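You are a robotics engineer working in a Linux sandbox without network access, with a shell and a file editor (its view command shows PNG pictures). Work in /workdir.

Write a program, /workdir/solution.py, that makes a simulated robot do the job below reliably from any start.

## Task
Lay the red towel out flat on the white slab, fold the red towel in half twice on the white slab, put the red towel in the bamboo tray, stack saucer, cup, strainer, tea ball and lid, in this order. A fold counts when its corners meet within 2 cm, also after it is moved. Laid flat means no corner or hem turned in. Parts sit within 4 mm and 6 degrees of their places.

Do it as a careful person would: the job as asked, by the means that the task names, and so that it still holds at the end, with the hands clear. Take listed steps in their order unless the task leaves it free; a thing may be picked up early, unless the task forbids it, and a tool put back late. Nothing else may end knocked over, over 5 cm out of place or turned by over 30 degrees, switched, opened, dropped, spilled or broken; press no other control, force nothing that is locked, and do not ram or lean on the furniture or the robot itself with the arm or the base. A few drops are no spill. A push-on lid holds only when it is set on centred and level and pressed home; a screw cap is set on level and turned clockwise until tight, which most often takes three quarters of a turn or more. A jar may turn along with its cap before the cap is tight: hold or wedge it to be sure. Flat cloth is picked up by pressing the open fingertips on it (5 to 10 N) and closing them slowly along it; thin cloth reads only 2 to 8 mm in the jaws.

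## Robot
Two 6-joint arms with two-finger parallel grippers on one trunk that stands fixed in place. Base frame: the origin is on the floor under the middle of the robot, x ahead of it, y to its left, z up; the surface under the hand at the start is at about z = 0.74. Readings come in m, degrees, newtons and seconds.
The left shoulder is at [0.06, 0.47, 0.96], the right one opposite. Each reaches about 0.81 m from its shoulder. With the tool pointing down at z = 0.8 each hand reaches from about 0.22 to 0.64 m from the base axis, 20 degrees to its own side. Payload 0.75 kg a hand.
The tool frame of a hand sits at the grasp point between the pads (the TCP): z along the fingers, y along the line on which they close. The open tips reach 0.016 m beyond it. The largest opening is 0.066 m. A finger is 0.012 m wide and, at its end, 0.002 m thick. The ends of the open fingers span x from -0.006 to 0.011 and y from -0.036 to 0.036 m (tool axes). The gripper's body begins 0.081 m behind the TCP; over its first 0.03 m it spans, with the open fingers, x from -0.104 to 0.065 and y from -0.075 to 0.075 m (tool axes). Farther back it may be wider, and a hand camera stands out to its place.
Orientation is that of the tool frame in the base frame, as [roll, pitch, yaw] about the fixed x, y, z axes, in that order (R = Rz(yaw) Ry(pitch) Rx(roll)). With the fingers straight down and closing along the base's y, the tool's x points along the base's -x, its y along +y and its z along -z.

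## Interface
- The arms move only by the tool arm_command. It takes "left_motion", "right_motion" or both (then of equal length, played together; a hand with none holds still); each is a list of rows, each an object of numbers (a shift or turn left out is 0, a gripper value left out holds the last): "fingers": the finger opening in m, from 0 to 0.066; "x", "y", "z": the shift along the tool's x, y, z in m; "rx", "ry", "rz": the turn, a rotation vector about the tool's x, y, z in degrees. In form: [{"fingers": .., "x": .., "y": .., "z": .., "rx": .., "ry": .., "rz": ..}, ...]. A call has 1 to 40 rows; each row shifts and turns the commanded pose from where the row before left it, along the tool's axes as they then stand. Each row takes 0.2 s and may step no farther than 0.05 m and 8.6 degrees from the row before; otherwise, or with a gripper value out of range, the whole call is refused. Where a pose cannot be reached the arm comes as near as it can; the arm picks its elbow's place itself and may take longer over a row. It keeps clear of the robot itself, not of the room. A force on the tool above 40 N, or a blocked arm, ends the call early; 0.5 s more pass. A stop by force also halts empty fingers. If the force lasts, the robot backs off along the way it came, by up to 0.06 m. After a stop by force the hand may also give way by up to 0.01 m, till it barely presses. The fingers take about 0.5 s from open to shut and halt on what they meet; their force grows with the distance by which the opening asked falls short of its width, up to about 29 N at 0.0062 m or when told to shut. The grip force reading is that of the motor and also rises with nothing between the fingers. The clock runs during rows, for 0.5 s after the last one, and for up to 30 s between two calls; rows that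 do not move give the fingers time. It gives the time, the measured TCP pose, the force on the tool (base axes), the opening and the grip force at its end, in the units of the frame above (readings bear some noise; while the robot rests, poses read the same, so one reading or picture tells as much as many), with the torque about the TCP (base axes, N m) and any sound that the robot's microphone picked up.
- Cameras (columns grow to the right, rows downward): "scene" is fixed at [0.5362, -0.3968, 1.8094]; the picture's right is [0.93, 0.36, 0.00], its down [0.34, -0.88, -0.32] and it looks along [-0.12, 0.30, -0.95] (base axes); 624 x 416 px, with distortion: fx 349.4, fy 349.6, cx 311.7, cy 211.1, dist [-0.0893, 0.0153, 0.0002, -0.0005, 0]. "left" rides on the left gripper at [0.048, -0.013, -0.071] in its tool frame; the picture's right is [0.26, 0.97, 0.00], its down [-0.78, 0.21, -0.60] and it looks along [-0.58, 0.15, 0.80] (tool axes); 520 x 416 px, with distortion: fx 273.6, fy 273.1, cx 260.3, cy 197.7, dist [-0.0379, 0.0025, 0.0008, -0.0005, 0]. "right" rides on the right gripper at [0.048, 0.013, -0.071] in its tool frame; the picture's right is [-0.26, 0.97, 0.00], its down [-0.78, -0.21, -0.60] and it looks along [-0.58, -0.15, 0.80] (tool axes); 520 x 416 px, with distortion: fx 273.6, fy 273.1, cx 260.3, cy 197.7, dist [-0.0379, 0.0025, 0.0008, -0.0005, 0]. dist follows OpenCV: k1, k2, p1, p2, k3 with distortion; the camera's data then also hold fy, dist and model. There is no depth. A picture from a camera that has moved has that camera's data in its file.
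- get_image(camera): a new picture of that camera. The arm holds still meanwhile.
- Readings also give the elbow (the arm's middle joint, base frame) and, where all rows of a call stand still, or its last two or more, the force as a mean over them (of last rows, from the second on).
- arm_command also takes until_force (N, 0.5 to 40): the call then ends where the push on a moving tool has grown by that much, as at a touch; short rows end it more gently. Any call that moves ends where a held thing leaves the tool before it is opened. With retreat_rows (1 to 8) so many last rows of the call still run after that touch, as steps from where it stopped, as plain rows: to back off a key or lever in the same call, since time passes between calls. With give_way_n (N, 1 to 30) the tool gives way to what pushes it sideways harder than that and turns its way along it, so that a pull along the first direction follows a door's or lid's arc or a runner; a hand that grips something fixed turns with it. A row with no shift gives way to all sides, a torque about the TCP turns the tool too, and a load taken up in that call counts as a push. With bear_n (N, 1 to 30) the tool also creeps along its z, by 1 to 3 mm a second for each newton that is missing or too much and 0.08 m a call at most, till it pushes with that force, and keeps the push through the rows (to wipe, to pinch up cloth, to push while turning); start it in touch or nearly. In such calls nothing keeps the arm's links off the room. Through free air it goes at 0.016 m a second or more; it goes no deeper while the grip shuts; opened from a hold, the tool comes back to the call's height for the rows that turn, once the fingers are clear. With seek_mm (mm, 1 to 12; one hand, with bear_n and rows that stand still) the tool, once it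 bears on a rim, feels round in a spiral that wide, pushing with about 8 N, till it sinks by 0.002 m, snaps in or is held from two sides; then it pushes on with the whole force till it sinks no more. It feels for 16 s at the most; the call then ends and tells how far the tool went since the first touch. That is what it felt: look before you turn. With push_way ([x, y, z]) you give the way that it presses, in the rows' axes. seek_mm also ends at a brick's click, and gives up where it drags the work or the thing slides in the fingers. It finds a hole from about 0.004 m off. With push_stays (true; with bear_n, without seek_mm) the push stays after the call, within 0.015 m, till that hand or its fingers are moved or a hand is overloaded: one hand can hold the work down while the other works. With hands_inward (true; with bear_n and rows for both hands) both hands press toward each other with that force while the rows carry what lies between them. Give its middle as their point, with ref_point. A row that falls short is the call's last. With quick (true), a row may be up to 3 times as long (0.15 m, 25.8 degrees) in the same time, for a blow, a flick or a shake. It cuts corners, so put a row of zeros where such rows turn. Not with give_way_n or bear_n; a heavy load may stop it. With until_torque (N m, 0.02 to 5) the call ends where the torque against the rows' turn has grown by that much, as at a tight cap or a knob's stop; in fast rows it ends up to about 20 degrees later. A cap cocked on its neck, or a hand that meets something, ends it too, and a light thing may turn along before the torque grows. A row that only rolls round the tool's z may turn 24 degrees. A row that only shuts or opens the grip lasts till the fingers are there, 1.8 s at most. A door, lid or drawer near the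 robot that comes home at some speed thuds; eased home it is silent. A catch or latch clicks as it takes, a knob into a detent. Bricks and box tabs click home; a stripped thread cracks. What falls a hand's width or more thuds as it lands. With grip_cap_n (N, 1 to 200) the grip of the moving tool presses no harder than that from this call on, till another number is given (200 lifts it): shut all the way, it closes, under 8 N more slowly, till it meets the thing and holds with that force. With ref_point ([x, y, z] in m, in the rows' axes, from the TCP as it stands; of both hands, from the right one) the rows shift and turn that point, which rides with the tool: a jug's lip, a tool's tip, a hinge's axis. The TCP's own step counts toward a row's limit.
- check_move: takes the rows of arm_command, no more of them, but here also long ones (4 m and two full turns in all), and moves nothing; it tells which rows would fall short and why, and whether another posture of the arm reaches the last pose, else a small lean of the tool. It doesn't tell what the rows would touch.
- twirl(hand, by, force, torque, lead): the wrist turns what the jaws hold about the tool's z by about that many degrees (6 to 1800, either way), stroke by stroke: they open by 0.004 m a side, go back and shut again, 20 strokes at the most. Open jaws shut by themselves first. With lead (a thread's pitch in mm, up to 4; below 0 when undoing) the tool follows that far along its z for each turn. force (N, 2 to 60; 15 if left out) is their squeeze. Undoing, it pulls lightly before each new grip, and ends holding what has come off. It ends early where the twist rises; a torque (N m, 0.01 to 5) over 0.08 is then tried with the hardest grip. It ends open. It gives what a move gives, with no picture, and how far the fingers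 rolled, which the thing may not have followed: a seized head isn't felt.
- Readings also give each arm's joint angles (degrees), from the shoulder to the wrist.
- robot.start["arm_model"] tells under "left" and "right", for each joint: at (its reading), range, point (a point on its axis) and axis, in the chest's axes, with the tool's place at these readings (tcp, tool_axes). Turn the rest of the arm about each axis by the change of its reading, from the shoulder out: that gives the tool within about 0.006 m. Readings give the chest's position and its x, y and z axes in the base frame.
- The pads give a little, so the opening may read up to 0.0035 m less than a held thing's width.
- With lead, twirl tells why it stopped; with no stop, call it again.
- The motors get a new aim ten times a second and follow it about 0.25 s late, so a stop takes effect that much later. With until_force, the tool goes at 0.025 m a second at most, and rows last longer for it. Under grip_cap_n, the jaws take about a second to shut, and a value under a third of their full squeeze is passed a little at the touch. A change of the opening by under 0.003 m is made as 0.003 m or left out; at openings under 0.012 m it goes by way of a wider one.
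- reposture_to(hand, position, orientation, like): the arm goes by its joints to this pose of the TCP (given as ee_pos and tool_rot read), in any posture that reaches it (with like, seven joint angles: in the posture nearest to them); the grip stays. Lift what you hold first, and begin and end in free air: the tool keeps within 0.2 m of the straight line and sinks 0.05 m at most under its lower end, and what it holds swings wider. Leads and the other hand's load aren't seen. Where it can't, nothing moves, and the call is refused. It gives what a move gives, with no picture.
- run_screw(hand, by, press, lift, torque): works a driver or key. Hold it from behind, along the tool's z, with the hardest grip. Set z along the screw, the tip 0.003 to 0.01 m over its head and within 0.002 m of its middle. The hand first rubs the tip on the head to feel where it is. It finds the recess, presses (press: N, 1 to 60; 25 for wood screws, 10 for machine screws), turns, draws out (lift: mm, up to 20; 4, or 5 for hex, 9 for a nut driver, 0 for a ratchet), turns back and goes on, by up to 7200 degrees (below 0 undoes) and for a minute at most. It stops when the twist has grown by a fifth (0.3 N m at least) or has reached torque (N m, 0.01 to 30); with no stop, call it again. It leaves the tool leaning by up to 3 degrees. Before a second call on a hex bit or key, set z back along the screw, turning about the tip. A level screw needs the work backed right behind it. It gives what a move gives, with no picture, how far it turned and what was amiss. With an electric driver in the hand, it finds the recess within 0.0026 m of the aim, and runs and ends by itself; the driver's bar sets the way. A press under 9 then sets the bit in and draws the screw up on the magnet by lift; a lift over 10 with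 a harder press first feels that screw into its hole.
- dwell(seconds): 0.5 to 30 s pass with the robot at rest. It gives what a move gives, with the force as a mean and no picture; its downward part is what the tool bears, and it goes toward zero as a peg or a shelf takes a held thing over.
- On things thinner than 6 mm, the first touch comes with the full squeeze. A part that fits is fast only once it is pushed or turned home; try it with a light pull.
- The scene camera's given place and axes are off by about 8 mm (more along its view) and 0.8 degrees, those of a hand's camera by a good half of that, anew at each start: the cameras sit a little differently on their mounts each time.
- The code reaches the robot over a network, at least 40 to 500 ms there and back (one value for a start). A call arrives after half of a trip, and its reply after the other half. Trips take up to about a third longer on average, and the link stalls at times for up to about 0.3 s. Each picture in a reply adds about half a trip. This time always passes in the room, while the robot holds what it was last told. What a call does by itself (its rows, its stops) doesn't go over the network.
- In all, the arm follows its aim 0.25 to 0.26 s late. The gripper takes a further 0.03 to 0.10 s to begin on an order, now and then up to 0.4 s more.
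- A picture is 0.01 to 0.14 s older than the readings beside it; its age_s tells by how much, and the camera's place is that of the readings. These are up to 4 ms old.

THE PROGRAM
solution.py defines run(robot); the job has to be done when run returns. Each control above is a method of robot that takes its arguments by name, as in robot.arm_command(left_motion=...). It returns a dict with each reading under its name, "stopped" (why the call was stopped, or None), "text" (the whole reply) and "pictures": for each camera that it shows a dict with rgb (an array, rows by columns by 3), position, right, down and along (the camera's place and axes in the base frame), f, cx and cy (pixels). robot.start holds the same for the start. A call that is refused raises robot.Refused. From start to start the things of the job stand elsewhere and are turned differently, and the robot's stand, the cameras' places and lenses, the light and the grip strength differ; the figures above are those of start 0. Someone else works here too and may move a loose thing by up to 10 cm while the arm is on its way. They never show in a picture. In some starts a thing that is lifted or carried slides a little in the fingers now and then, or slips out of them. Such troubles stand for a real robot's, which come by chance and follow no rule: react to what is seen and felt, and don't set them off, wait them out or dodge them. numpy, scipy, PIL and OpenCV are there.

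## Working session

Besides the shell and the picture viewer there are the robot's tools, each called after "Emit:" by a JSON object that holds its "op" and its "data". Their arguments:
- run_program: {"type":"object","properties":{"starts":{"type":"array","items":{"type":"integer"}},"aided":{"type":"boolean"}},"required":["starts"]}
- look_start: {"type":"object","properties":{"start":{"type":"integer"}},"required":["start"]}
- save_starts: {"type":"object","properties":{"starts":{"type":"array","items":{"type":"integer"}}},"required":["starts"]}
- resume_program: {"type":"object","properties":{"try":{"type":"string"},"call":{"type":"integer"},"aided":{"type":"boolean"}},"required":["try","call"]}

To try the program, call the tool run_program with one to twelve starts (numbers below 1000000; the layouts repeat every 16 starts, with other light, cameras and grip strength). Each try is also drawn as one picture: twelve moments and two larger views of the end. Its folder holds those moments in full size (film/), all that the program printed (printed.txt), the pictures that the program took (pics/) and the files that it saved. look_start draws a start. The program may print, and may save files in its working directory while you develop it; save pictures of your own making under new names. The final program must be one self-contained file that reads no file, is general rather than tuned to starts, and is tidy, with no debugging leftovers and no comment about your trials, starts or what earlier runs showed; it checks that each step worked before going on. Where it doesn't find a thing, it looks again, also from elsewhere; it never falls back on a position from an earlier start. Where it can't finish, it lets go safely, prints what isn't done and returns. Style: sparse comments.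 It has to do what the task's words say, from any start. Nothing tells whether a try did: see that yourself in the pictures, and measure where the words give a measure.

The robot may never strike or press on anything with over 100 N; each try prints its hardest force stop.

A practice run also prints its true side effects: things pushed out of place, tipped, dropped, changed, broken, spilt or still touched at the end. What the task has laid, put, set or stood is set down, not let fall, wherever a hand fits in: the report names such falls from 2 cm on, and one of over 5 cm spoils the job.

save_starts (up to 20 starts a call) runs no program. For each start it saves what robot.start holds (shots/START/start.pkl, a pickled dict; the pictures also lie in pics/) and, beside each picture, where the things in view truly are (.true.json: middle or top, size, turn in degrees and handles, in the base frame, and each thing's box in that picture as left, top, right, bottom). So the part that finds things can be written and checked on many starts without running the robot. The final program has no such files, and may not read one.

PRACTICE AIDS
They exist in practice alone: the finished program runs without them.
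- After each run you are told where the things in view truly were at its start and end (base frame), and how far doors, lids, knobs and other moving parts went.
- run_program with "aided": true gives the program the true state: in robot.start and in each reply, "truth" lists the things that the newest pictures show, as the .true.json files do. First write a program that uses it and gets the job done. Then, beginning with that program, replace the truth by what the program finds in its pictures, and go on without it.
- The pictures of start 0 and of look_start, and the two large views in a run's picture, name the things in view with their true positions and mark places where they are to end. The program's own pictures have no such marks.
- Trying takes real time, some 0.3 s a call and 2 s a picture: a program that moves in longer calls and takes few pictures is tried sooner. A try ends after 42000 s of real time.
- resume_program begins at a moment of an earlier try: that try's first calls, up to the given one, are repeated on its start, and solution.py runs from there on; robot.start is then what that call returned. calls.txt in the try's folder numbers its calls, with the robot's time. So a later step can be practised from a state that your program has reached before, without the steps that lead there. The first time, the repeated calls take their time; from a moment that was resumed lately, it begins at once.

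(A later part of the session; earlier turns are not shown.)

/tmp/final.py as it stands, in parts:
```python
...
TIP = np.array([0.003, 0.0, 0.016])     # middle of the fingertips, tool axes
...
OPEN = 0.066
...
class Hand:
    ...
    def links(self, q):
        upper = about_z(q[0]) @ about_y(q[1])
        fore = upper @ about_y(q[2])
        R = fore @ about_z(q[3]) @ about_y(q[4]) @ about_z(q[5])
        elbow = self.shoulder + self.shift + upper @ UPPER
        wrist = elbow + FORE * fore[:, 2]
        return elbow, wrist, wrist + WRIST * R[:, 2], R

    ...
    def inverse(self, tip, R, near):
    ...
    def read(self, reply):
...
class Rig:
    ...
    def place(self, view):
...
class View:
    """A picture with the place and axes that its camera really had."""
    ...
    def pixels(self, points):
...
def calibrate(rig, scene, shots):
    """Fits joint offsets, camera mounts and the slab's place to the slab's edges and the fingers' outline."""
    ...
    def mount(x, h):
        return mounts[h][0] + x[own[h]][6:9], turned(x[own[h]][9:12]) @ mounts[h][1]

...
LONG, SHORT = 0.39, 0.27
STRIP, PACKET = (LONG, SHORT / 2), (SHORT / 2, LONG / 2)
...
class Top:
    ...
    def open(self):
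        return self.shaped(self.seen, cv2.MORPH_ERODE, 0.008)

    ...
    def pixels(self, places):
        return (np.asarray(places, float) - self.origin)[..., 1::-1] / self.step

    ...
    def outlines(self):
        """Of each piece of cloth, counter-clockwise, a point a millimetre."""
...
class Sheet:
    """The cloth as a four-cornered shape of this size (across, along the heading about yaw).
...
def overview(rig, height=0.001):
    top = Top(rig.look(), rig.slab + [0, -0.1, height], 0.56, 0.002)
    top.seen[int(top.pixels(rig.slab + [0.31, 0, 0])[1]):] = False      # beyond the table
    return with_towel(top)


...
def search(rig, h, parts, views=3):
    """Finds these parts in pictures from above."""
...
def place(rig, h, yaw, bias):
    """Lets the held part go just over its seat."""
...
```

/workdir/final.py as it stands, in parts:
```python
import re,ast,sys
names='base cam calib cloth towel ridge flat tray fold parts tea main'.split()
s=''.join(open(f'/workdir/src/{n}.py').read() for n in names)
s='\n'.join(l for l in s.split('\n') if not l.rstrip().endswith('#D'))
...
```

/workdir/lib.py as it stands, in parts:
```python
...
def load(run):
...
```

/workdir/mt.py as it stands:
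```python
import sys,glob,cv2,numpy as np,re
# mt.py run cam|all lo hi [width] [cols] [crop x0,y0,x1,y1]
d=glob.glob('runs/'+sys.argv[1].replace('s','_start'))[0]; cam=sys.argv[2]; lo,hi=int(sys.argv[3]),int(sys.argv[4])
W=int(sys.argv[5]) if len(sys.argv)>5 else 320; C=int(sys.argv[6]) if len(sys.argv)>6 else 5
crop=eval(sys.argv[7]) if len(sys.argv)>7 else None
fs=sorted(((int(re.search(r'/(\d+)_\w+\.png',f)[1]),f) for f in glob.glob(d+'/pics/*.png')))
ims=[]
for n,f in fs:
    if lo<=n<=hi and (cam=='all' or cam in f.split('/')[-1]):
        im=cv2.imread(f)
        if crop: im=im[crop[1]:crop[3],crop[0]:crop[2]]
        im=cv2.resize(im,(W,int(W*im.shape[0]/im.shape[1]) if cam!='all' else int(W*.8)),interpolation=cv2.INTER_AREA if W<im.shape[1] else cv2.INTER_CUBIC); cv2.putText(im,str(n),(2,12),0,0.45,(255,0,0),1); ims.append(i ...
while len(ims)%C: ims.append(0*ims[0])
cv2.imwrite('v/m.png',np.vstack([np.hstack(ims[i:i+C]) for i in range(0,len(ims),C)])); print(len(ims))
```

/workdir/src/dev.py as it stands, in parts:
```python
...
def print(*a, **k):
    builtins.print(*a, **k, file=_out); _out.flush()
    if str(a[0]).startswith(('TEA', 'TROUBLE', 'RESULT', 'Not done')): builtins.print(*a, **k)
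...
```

View /workdir/v/m.png

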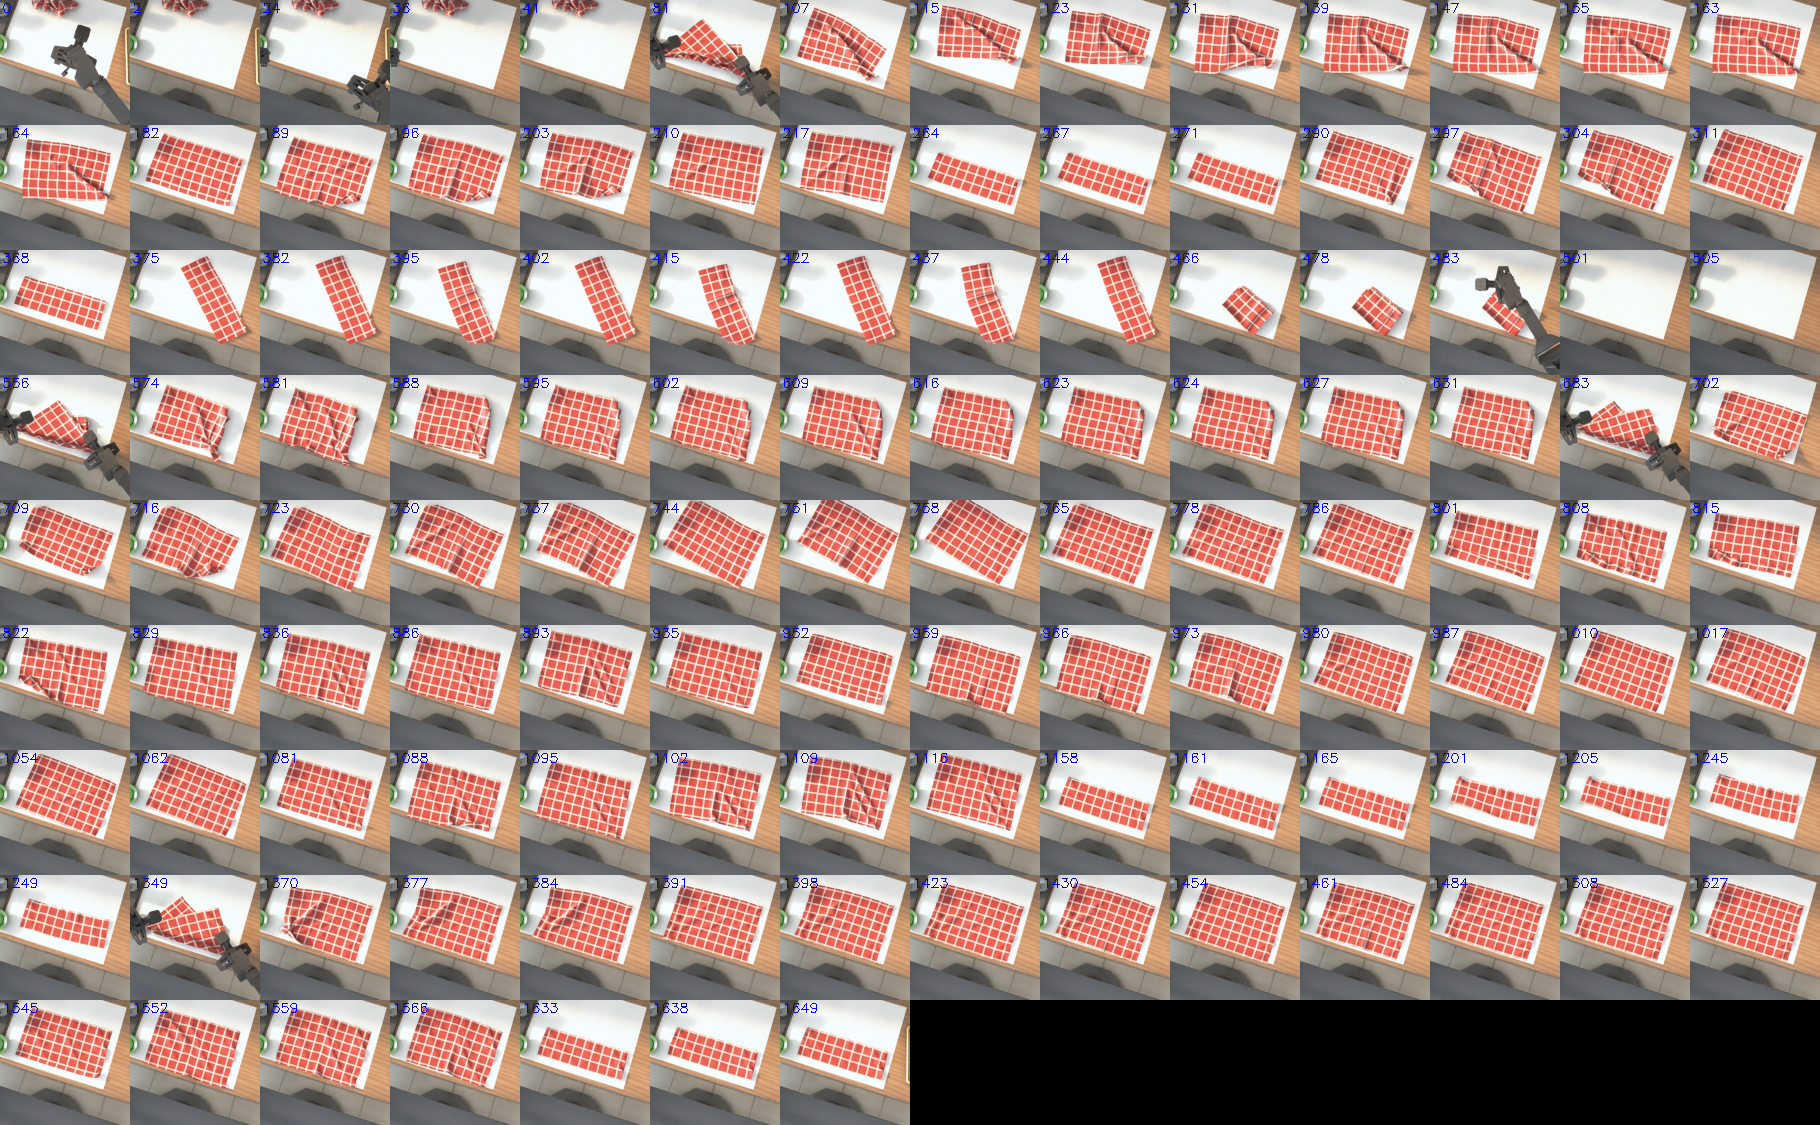

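Emit:
{"op": "save_starts", "data": {"starts": [200,201,202,203,204,205,206,207,208,209,210,211]}}

```text
shots/200: start.pkl, pics/000_scene.true.json, pics/000_right.true.json, pics/000_left.true.json
shots/201: start.pkl, pics/000_scene.true.json, pics/000_right.true.json, pics/000_left.true.json
shots/202: start.pkl, pics/000_scene.true.json, pics/000_right.true.json, pics/000_left.true.json
shots/203: start.pkl, pics/000_scene.true.json, pics/000_right.true.json, pics/000_left.true.json
shots/204: start.pkl, pics/000_scene.true.json, pics/000_right.true.json, pics/000_left.true.json
shots/205: start.pkl, pics/000_scene.true.json, pics/000_right.true.json, pics/000_left.true.json
shots/206: start.pkl, pics/000_scene.true.json, pics/000_right.true.json, pics/000_left.true.json
shots/207: start.pkl, pics/000_scene.true.json, pics/000_right.true.json, pics/000_left.true.json
shots/208: start.pkl, pics/000_scene.true.json, pics/000_right.true.json, pics/000_left.true.json
shots/209: start.pkl, pics/000_scene.true.json, pics/000_right.true.json, pics/000_left.true.json
shots/210: start.pkl, pics/000_scene.true.json, pics/000_right.true.json, pics/000_left.true.json
shots/211: start.pkl, pics/000_scene.true.json, pics/000_right.true.json, pics/000_left.true.json
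```

```bash
cd /workdir; cat lib.py; python3 mt.py 189s200 scene 0 3000 120 15 170,110,430,360
```

```text
import pickle,json,time,sys
exec(''.join(open(f'src/{n}.py').read() for n in 'base cam calib cloth towel ridge flat tray parts'.split()))
np.set_printoptions(precision=4, suppress=True, linewidth=200)
from mont import mont
def load(run):
    D=pickle.load(open(f'runs/{run}/log.pkl','rb')); S=D['state']
    for d in D['pics']:
        if d['pic']['rgb'].ndim<3: d['pic']['rgb']=cv2.imdecode(d['pic']['rgb'],1)
        if 'p' in d:
            v=View(d['pic']); v.p,v.R=d['p'],d['R']; v.white=S['white'][d['cam']]; v.clear=np.ones(v.rgb.shape[:2],np.uint8); v.hand=d['cam']!='scene'
            if d['cam']!='scene': v.clear[S['hands'][d['cam']][3]]=0
            d['v']=v
    s0=np.array(next(t for t in D['start0']['truth'] if t['name']=='white slab')['top'])
    D['mine']=lambda p:(np.array(p)-s0)@about_z(S['slab_yaw']).T+S['slab']
    D['T']={t['name']:t for d in D['pics'][::-1] for t in d['truth'] or []}
    return D
165
```

View /workdir/v/m.png

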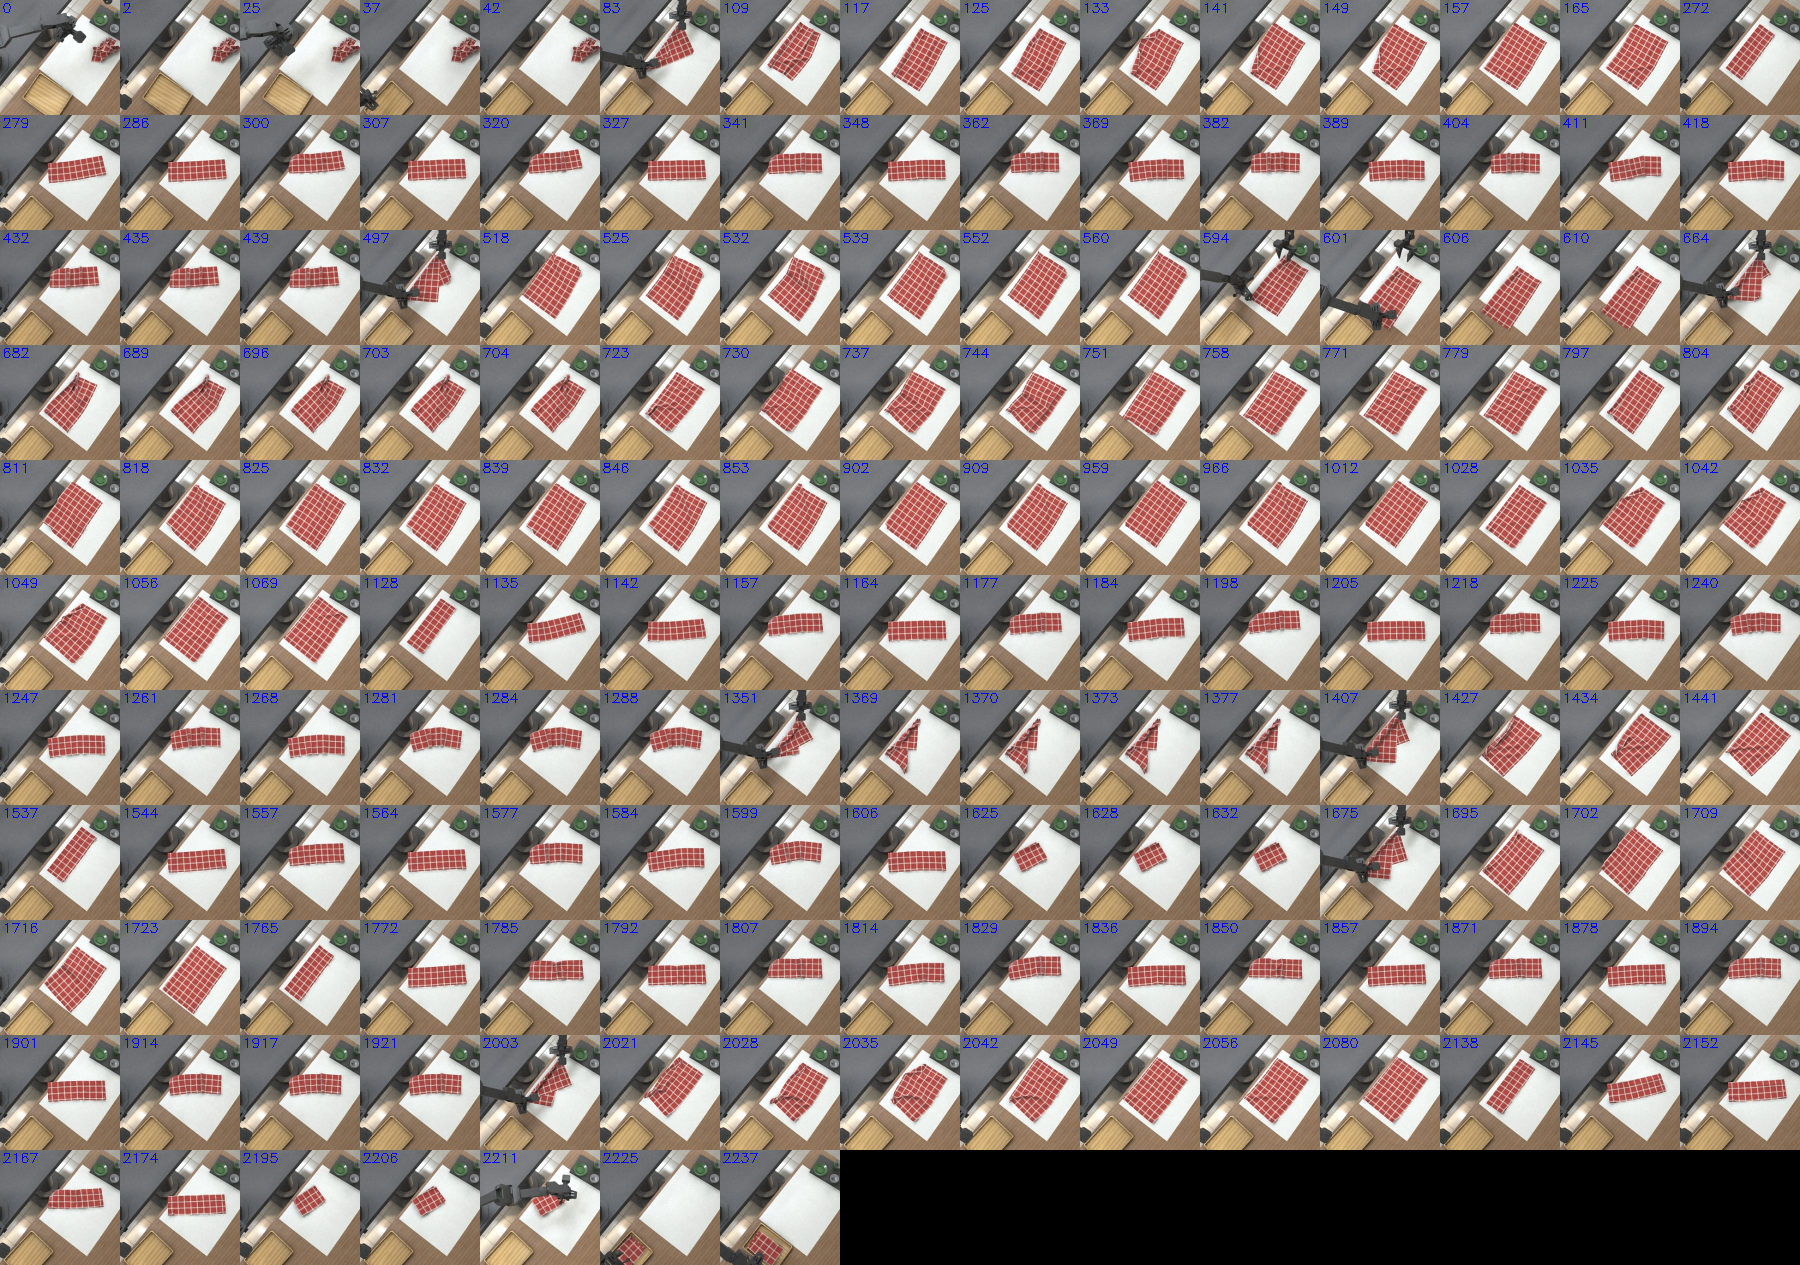

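```bash
cd /workdir; python3 mt.py 189s202 scene 0 3000 120 15 170,110,430,360
```

```text
135
```

View /workdir/v/m.png

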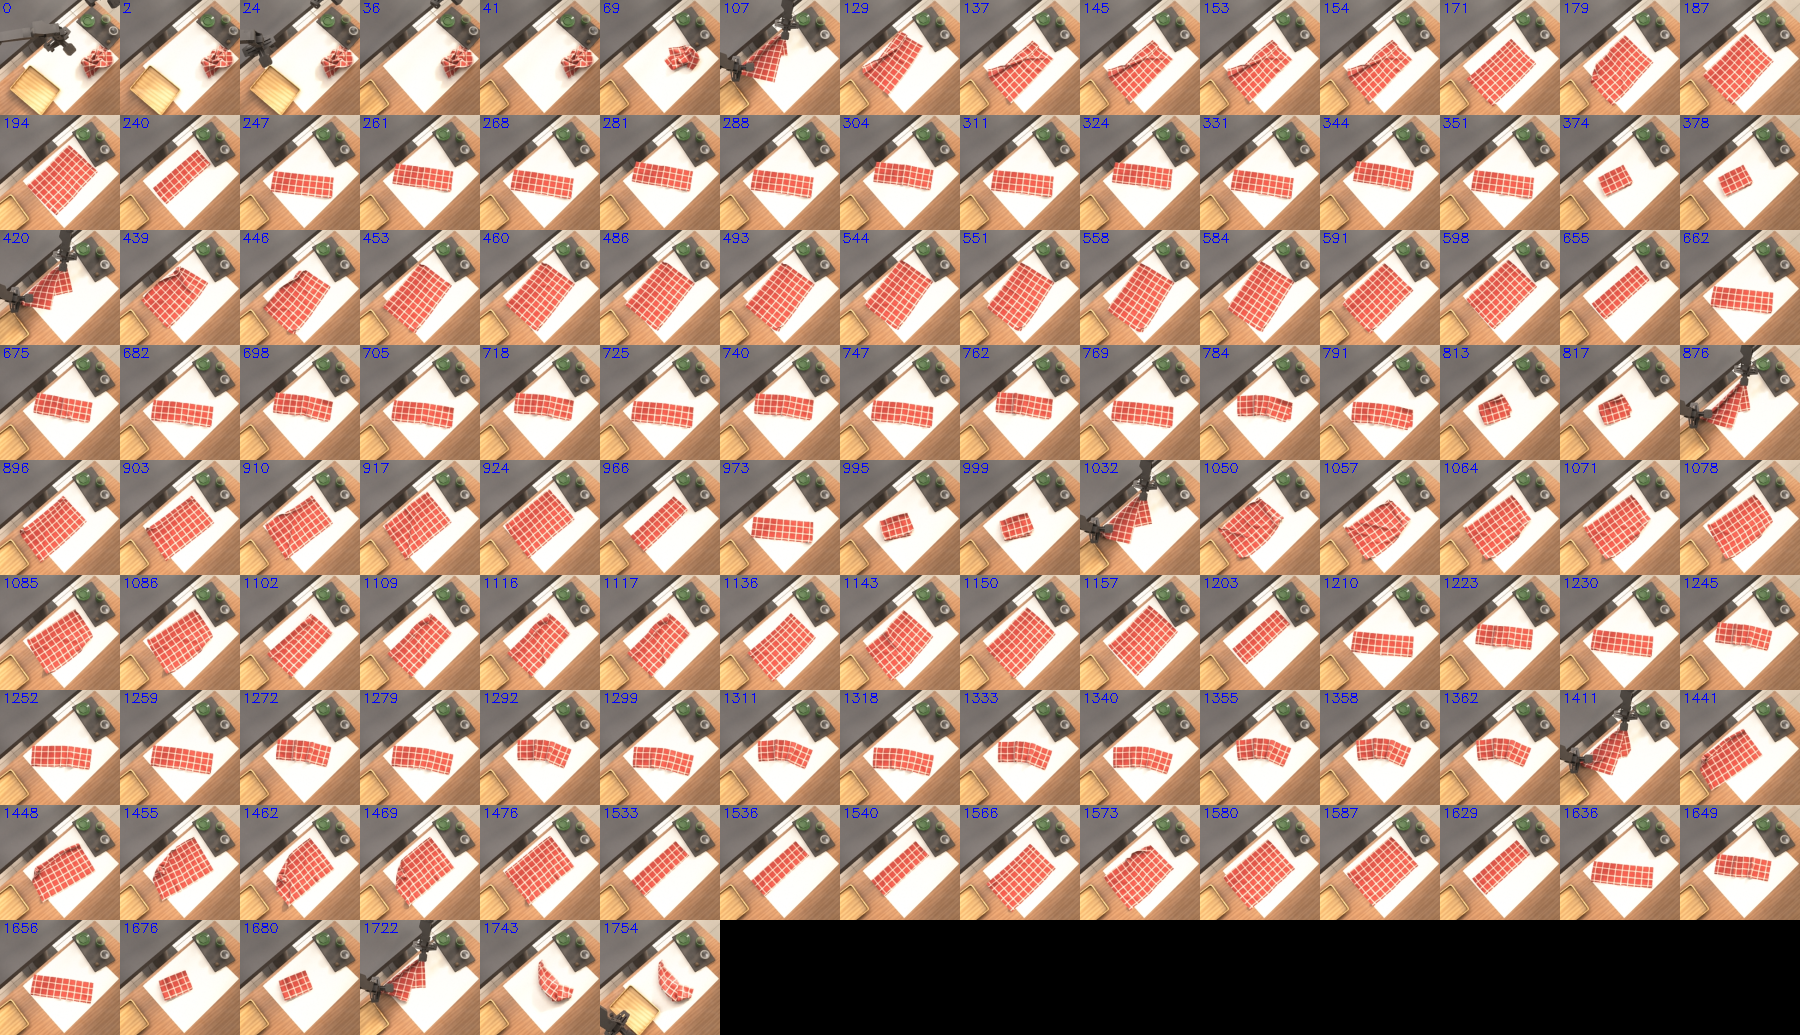

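```bash
cd /workdir; python3 mt.py 189s204 scene 0 3000 160 11 150,90,470,380; cat dry.py | head -60; grep -n -i "force\|stop" runs/189_start204/printed.txt runs/189_start204/calls.txt runs/189_start201/calls.txt runs/189_start210/calls.txt | head
```

```text
66
import pickle,sys,traceback,types
SRC=list('' if l.endswith('#D') else l for n in 'base cam calib cloth towel ridge flat tray fold'.split() for l in open(f'src/{n}.py').read().split('\n')); exec('\n'.join(SRC))
start=pickle.load(open('shots/0/start.pkl','rb'))
W={}; NOW={}
def send(self,tracks,free=True,gain=1,**o):
    st=[f for f in traceback.extract_stack() if f.name not in('send','go','draw','<module>','lead','settle','move_jaws','<lambda>')]
    key=NOW['case']+' '+'/'.join(f.name for f in st[-2:])+' '+SRC[st[-1].lineno-1].strip()[:44]*(st[-1].filename=='<string>') if st else ''; w=W.setdefault(key,[1,99,1,1,0])
    for steps in zip(*tracks.values()):
        if o.get('quick'): print(st[-2].name[:4],'%.0f'%max(np.degrees(np.abs(q-h.q).max()) for h,(q,g) in zip(tracks,steps)),end=' ')
        for h,(q,g) in zip(tracks,steps):
            h.q=h.aim=h.order=h.slack=q
            if g is not None: h.gap=max(g,0.003)
        B=[h.balls(*h.pose,h.gap) for h in self.hands]
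        w[0]=min(w[0],space(*B)); w[1]=min([w[1]]+[np.degrees(min((h.q-LOW).min(),(HIGH-h.q).min())) for h in tracks])
        for c,r in B:
            w[2]=min(w[2],(np.hypot(np.maximum(c[:,0]-0.185,0),np.maximum(c[:,2]-0.833,0))-r).min()); w[3]=min(w[3],(c[:,2]-r)[np.r_[:14,22]].min()-0.74)
        w[4]=max([w[4]]+[np.degrees(np.arccos(min(-h.pose[1][2,2],1))) for h in tracks])
    return True
squeeze=lambda *a:None; Rig.send=send; Hand.pushing=lambda s,q,f:q
Rig.fingers=lambda s,hs,o,**k:[setattr(h,'gap',o) for h in hs]
Rig.look=lambda *a:None
def fake(c,yaw,size=(LONG,SHORT),waist=(0,0)):
    k=np.array([at(c,0.74)+a*size[1]/2*direction(yaw)+b*size[0]/2*direction(yaw+90) for a,b in((1,1),(-1,1),(-1,-1),(1,-1))])
    return types.SimpleNamespace(corners=k,middle=k.mean(0),depth=size[1]-waist[0],yaw=yaw,share=1,lack=np.zeros(4),waist=waist,lines=[((a+b)/2,unit(b-a)) for a,b in zip(k,np.roll(k,-1,0))])
see_corner=lambda rig,h,guess,*a:guess
def see_end(rig,c,ends,r): NOW['end']=edge_between(*ends); return ends
see_edge=lambda *a:0.0
hang_length=(lambda f:lambda rig,h:(rig.go({other(rig,h): carry(other(rig,h), [0.36, 0.4 * -h.side, rig.table + 0.24], 35, 100 * h.side)}),NOW['len'])[1])(0)
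_slide=slide
def slide(rig,a,b,s): NOW['slid']=b; _slide(rig,a,b,s)
def stand_back(rig,z=0): park(rig); return sys._getframe(1).f_code.co_name
def Sheet(tag,size=(LONG,SHORT),yaw=0):
    if size==(LONG,SHORT): return fake(*NOW['slid'],size)
    return fake(*NOW['slid'],size) if 'slid' in NOW and yaw==NOW['slid'][1] else fake([0.402,lane(rig)],0,size)
with_towel=lambda t:t
def folded(rig,top,size,yaw,*z): park(rig); return Sheet('',size,yaw)
Top=lambda *a:types.SimpleNamespace(outlines=lambda:[])
find_corners=lambda t:[]
end_of=lambda rig,top,way:(NOW['guess'],-way)
_te=take_end
def take_end(rig,h,g,w): NOW['guess']=g; _te(rig,h,g,w)
find_tray=lambda rig:(rig.go({rig.right: (*carry(rig.right, aside(rig)[0] + [-0.08, 0, 0.33], 0, 0), OPEN)}),aside(rig))[1]
for sx,sy,b in ((0.448,-0.02,0.24),(0.448,0.03,0.145),(0.448,0.08,0.2),(0.498,-0.07,0.23),(0.498,0.08,0.24)):
    rig=Rig(types.SimpleNamespace(start=start)); rig.slab=np.array([sx,sy,0.74]); rig.border=sy+b; NOW['case']=''; park(rig); W.clear(); print('==',sx,sy,b)
    c=np.array([near_hem(rig)+0.135,lane(rig),0.74]); s=fake(c,0); L,R=rig.hands
    def held(h): pinch(rig,{h:straddling(rig,h,c-[0.1,0,0],direction(0))}); return h
    def diag(h,l): NOW['len']=l; NOW['guess']=c-[0.05,0,0]; take_diagonal(rig,held(h))
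    def lay(): [setattr(h,'gap',0.002) for h in rig.hands]; lay_out(rig)
    cases={'fold':lambda:stow(rig,second_fold(rig,first_fold(rig,s.corners)[0],0.002)),'turn':lambda:(NOW.update(slid=(c+[0.02,0,0],5)),turn_over(rig,s)),'unfold':lambda:turn_over(rig,turn_strip(rig,fake([near_hem(rig)+0.145,-0.074],-50,STRIP),at([near_hem(rig) + 0.15, lane(rig)], rig.table), 0.0),0.004),'ironfar':lambda:iron(rig,fake(c+[0.02,0,0],8).corners,(0,3)),'skew':lambda:(close_corners(rig,s.corners),unskew(rig,s.corners,0.006),close_corners(rig,s.corners),unskew(rig,s.corners,-0.006))}
    if sys.argv[1:]:
        cases={**{'hem%d%s'%(k,'L'*(w>0)):lambda k=k,w=w:sweep_out(rig,fake(c,0,waist=(w,0)),k,0.002) for k in range(7) for w in (0,0.04)},'close':lambda:close_corners(rig,s.corners),'iron':lambda:iron(rig,s.corners,(1,2)),
          'square':lambda:square_up(rig,fake(c,20)),'diagL':lambda:diag(L,0.44),'diagR':lambda:diag(R,0.33),'lay':lay,
          **{'pull%d'%a:lambda a=a:pull(rig,fake(c-0.04*direction(a),0),0.04*direction(a)) for a in range(0,360,45)}}
    for NOW['case'],f in cases.items():
        try: f()
        except (Trouble,Slip): print(NOW['case'],traceback.format_exc()[-300:])
        rig.go({h:(at(h.tip,max(h.tip[2],0.88)),None,OPEN) for h in rig.hands}); park(rig)
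    for k,w in W.items():
        if w[0]<0.012 or w[1]<0.3 or w[2]<0.012 or w[3]<0.02 or w[4]>66: print('  %-75s apart %.0f joint %.1f stand %.0f low %.0f tilt %.0f'%(k,w[0]*1e3,w[1],w[2]*1e3,w[3]*1e3,w[4]))
```

View /workdir/v/m.png

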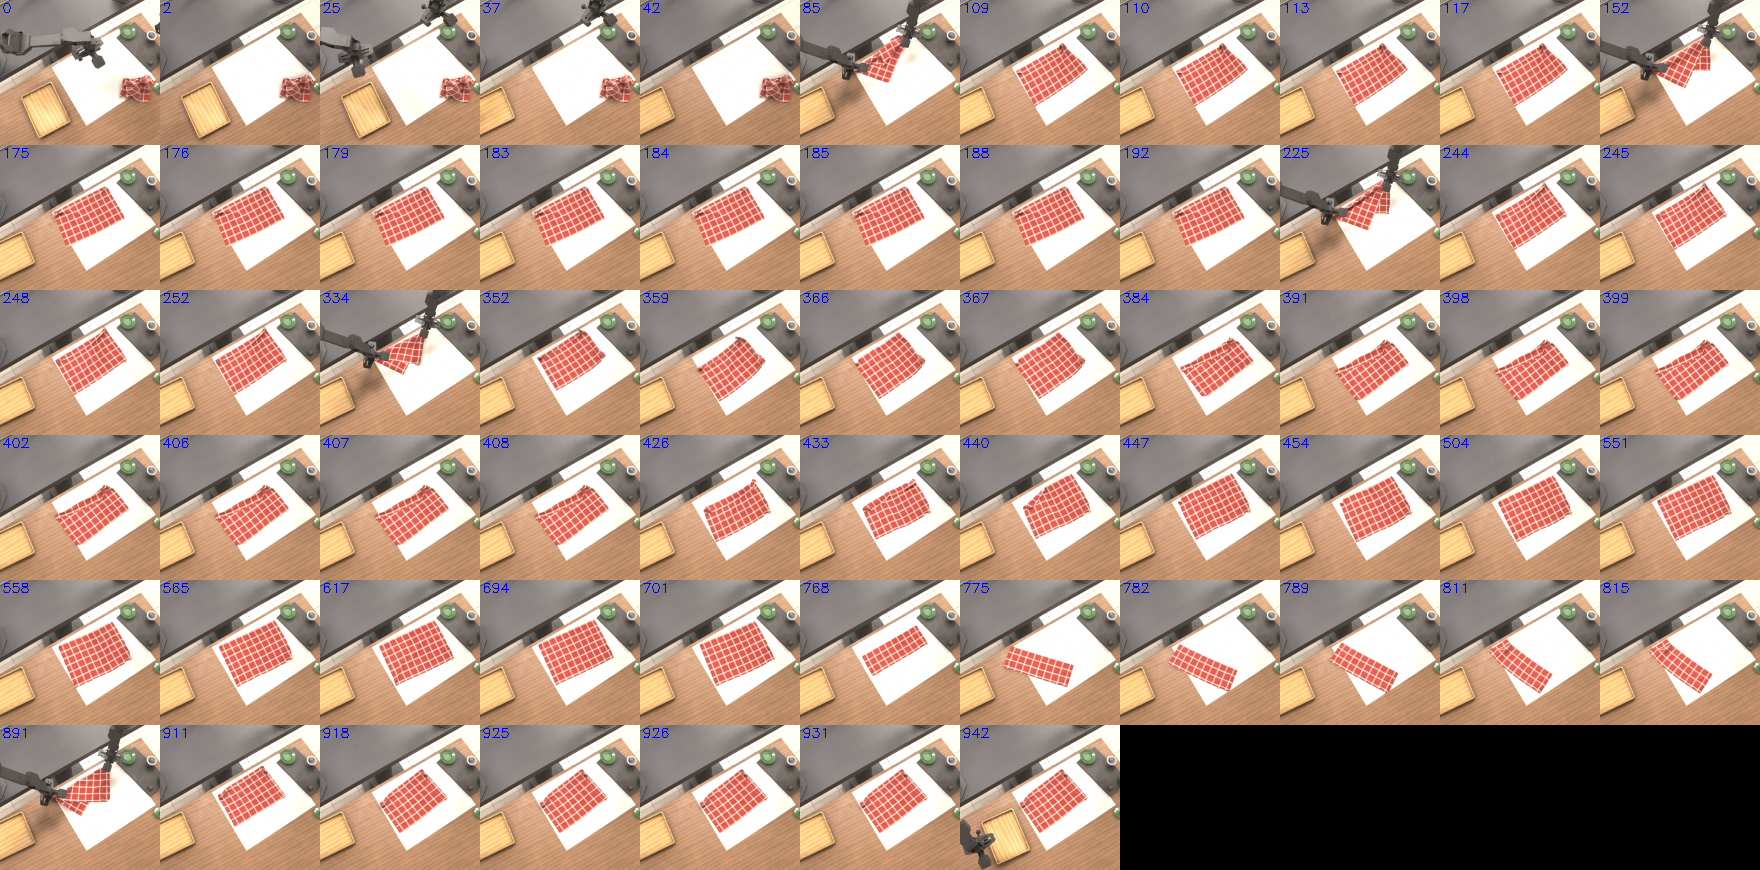

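```bash
cd /workdir; cat > ul.py <<'E'
import pickle,json,glob,re,sys,types,os
exec('\n'.join(l for n in 'base cam calib cloth towel ridge flat tray fold parts tea'.split() for l in open(f'/workdir/src/{n}.py').read().split('\n') if not l.rstrip().endswith('#D')))
np.set_printoptions(precision=4, suppress=True, linewidth=200)
class Run:
    def __init__(s,run,cal=True):
        s.d='runs/'+run.replace('s','_start'); s.start=pickle.load(open('shots/%s/start.pkl'%run.split('s')[1],'rb'))
        s.files={int(re.search(r'/(\d+)_\w+\.png',f)[1]):f for f in glob.glob(s.d+'/pics/*.png') if '/000_' not in f}
        s.rig=rig=Rig(types.SimpleNamespace(start=s.start)); s.mount={}
        for h in rig.hands:
            v=View(s.start['pictures'][h.name]); _,_,tcp,R=h.links(h.q); s.mount[h]=(R.T@(v.p-tcp),R.T@v.R)
        if cal:
            ns=sorted(s.files)[:13]; scene=s.view(ns[0]); shots=[(v,v.hand.q) for n in ns[1:] for v in [s.view(n)]]
            calibrate(rig,scene,shots); rig.border=rig.slab[1]+0.24
    def view(s,n,gap=OPEN):
        f=s.files[n]; pic=dict(json.load(open(f[:-3]+'json')),rgb=cv2.imread(f)[...,::-1].copy())
        h={'left':s.rig.left,'right':s.rig.right,'scene':None}[f[:-4].split('_')[-1]]; v=View(pic,h)
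        if h:
            R=v.R@s.mount[h][1].T; tcp=v.p-R@s.mount[h][0]; sh,h.shift=h.shift,np.zeros(3)
            h.q=h.inverse(tcp+R@TIP,R,np.array([0,0,1,0,1.,0])); h.shift=sh; h.gap=gap
        return s.rig.place(v)
    def top(s,n,z=0.001):
        s.rig.look=lambda *a:s.view(n); return overview(s.rig,z)
def show(tops,W=380,C=5):
    ims=[]
    for t,lab in tops:
        im=np.clip(t.rgb*230,0,255).astype(np.uint8)[...,::-1].copy(); p=np.argwhere(t.cloth); c=(p.min(0)+p.max(0))//2; r=int(np.ptp(p,axis=0).max()/2+10)
        k=W/(2*r); M=np.array([[k,0,-(c[1]-r)*k],[0,k,-(c[0]-r)*k]]); im=cv2.warpAffine(im,M,(W,W),flags=cv2.INTER_CUBIC)
        for l in t.outlines(): cv2.polylines(im,[((t.pixels(l)*k+M[:,2])*16).astype(np.int32)],True,(255,0,0),1,cv2.LINE_AA,4)
        cv2.putText(im,lab,(2,12),0,0.45,(0,0,0),1); ims.append(im)
    while len(ims)%C: ims.append(0*ims[0])
    cv2.imwrite('v/m.png',np.vstack([np.hstack(ims[i:i+C]) for i in range(0,len(ims),C)]))
E
cat > u1.py <<'E'
from ul import *
T=[]
for run,items in (('189s204',((109,0),(175,0),(768,1),(775,2))),('189s205',((264,1),(368,1),(1158,1),(1633,1),(466,3),(478,3),(836,0),(1484,0))),('189s202',((374,3),(995,3),(1533,1)))):
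    r=Run(run); print(run,[w.round() for w in r.rig.white.values()])
    for n,k in items:
        t=r.top(n,0.005 if k else 0.001); s=Sheet(t,*(((LONG,SHORT),0),(STRIP,0),(STRIP,-50),(PACKET,-112))[k]); print(n,round(s.share,2),(s.excess*1000).round().astype(int).tolist()); T.append((t,run+' %d'%n))
show(T)
E
python3 u1.py
```

```text
189s204 [array([254., 251., 231.], dtype=float32), array([213., 194., 175.], dtype=float32), array([218., 202., 191.], dtype=float32)]
109 0.99 [[-170, -31, -26, -21, -114, -161, -264], [-222, -50, 202, 213, 198, 241, -282]]
175 1.16 [[-74, -26, -30, -7, -109, -187, -265], [-179, 186, 202, 199, 249, 74, -69]]
768 1.04 [[4, 3, 1, 2, 2, 2, 3], [4, 4, 4, 4, 6, 4, 4]]
775 1.44 [[3, 7, 6, 32, 119, 20, -112], [71, 113, 155, 87, 34, -212, -367]]
189s205 [array([179., 179., 174.], dtype=float32), array([157., 153., 147.], dtype=float32), array([159., 155., 151.], dtype=float32)]
264 0.97 [[-2, -7, -7, -7, -7, -5, -11], [4, 5, 6, 6, 6, 6, 8]]
368 1.06 [[5, 3, 5, 6, 7, 6, 5], [5, 8, 8, 8, 8, 6, 8]]
1158 0.97 [[2, -7, -8, -5, -7, -7, -9], [4, 6, 6, 8, 8, 6, 7]]
1633 0.98 [[-1, -7, -5, -4, -4, -7, -9], [4, 3, 6, 8, 8, 7, 6]]
466 1.06 [[0, 4, 4, 4, 4, 5, 6], [10, 9, 9, 6, 3, 1, -1]]
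478 1.07 [[-2, 6, 5, 8, 8, 8, 8], [8, 8, 8, 7, 4, 4, 2]]
836 1.02 [[1, 9, 9, 5, 6, 2, 3], [5, 4, 3, 1, -1, -5, -4]]
1484 1.01 [[-5, 3, 3, -1, 6, -1, -6], [1, 0, 0, 4, 3, 4, 3]]
189s202 [array([241., 222., 199.], dtype=float32), array([202., 188., 174.], dtype=float32), array([204., 184., 168.], dtype=float32)]
374 1.04 [[0, 4, 4, 2, 1, -2, -4], [2, 4, 6, 6, 7, 8, 10]]
995 1.1 [[-8, 8, 9, 9, 7, 4, 1], [2, 9, 13, 15, 17, 18, 13]]
1533 0.98 [[1, -3, -3, -9, -8, -9, -1], [7, 8, 8, 8, 9, 8, 10]]
```

View /workdir/v/m.png

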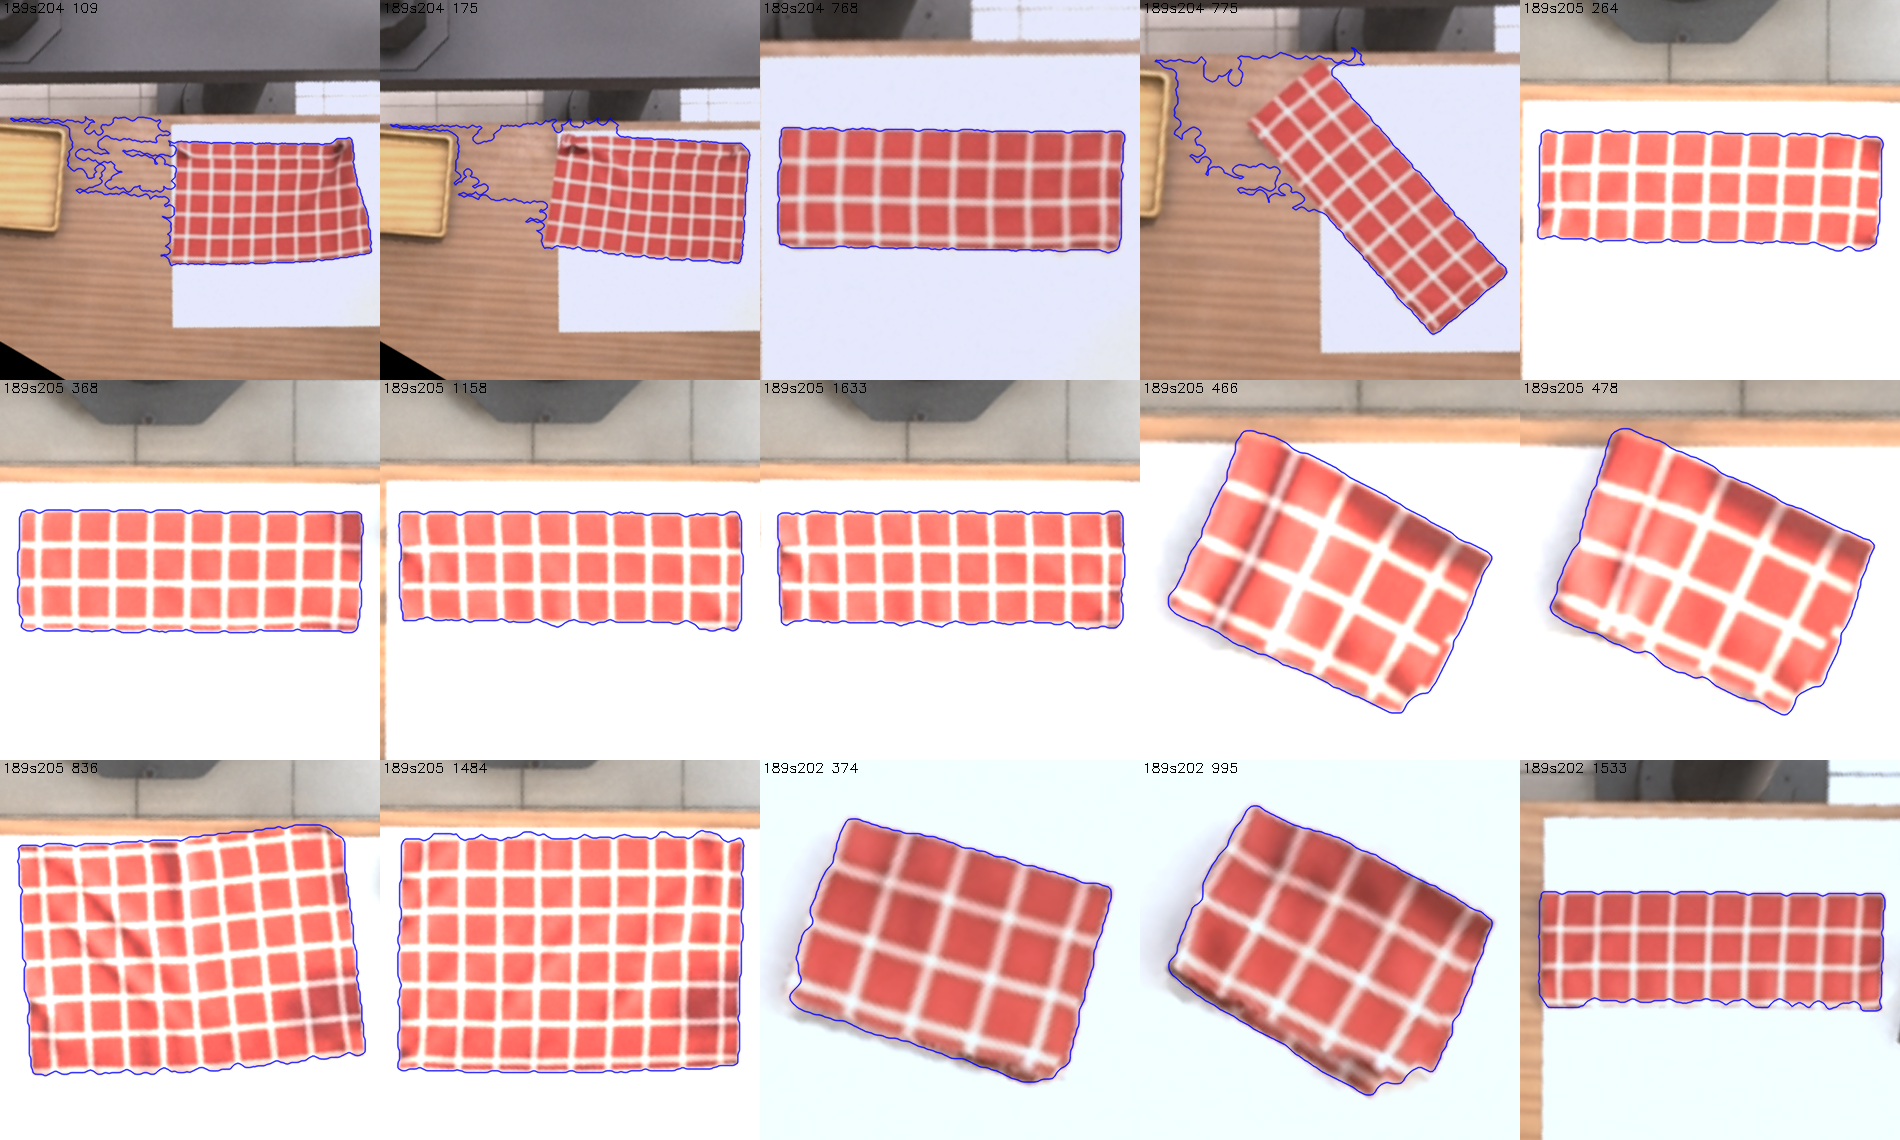

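```bash
cd /workdir; cat q15.py; python3 - <<'E'
import pickle
S=pickle.load(open('surveys.pkl','rb')); print(type(S),len(S)); k=list(S)[0]; print(k,type(S[k]) if isinstance(S,dict) else '')
E
ls shots | wc -l; grep -n "white\|redness\|bamboo(" src/parts.py src/tea.py src/towel.py src/flat.py src/tray.py
```

```text
exec(open('lib.py').read())
S=pickle.load(open('surveys.pkl','rb'))
class R: pass
ss=[int(a) for a in sys.argv[1:]] or sorted(S)
def one(s):
    D=S[s]
    for d in D['pics']: d['pic']['rgb']=cv2.imdecode(d['pic']['rgb'],1)
    r=R(); r.start=D['start0']; rig=Rig(r); H={h.name:h for h in rig.hands}
    try: calibrate(rig,View(D['pics'][0]['pic']),[(View(d['pic'],H[d['cam']]),d['q'][d['cam']]) for d in D['pics'][1:13]])
    except Trouble as e: return (s,'FAIL',e)
    T=D['state']; n=rig.report[2]
    return (s, None if T['slab'] is None else ((rig.slab-T['slab'])*1000).round(1).tolist(), sum(n[1:13:2]),sum(n[2:13:2]),round(float(np.median(abs(rig.report[1]))),2),
      [rig.white[h].round().tolist() for h in rig.white] if T['slab'] is None else round(float(max(abs(rig.white[h]/T['white'][h.name if h else 'scene']-1).max() for h in rig.white)),3), [int(h.fingers.sum()/100) for h in rig.hands])
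from multiprocessing import Pool
with Pool(2) as P:
    for o in P.imap(one,ss): print(*o,flush=True)
<class 'dict'> 118
0 <class 'dict'>
28
src/parts.py:119:        rgb = cv2.GaussianBlur(view.rgb.astype(np.float32), (0, 0), 1.2) / view.white
src/flat.py:95:    red = (redness(sample(view.rgb.astype(np.float32), pixels) / view.white) > 0.25) & view.within(pixels)
src/tray.py:28:    wood = top.seen & bamboo(cv2.GaussianBlur(top.rgb, (0, 0), 1))
```

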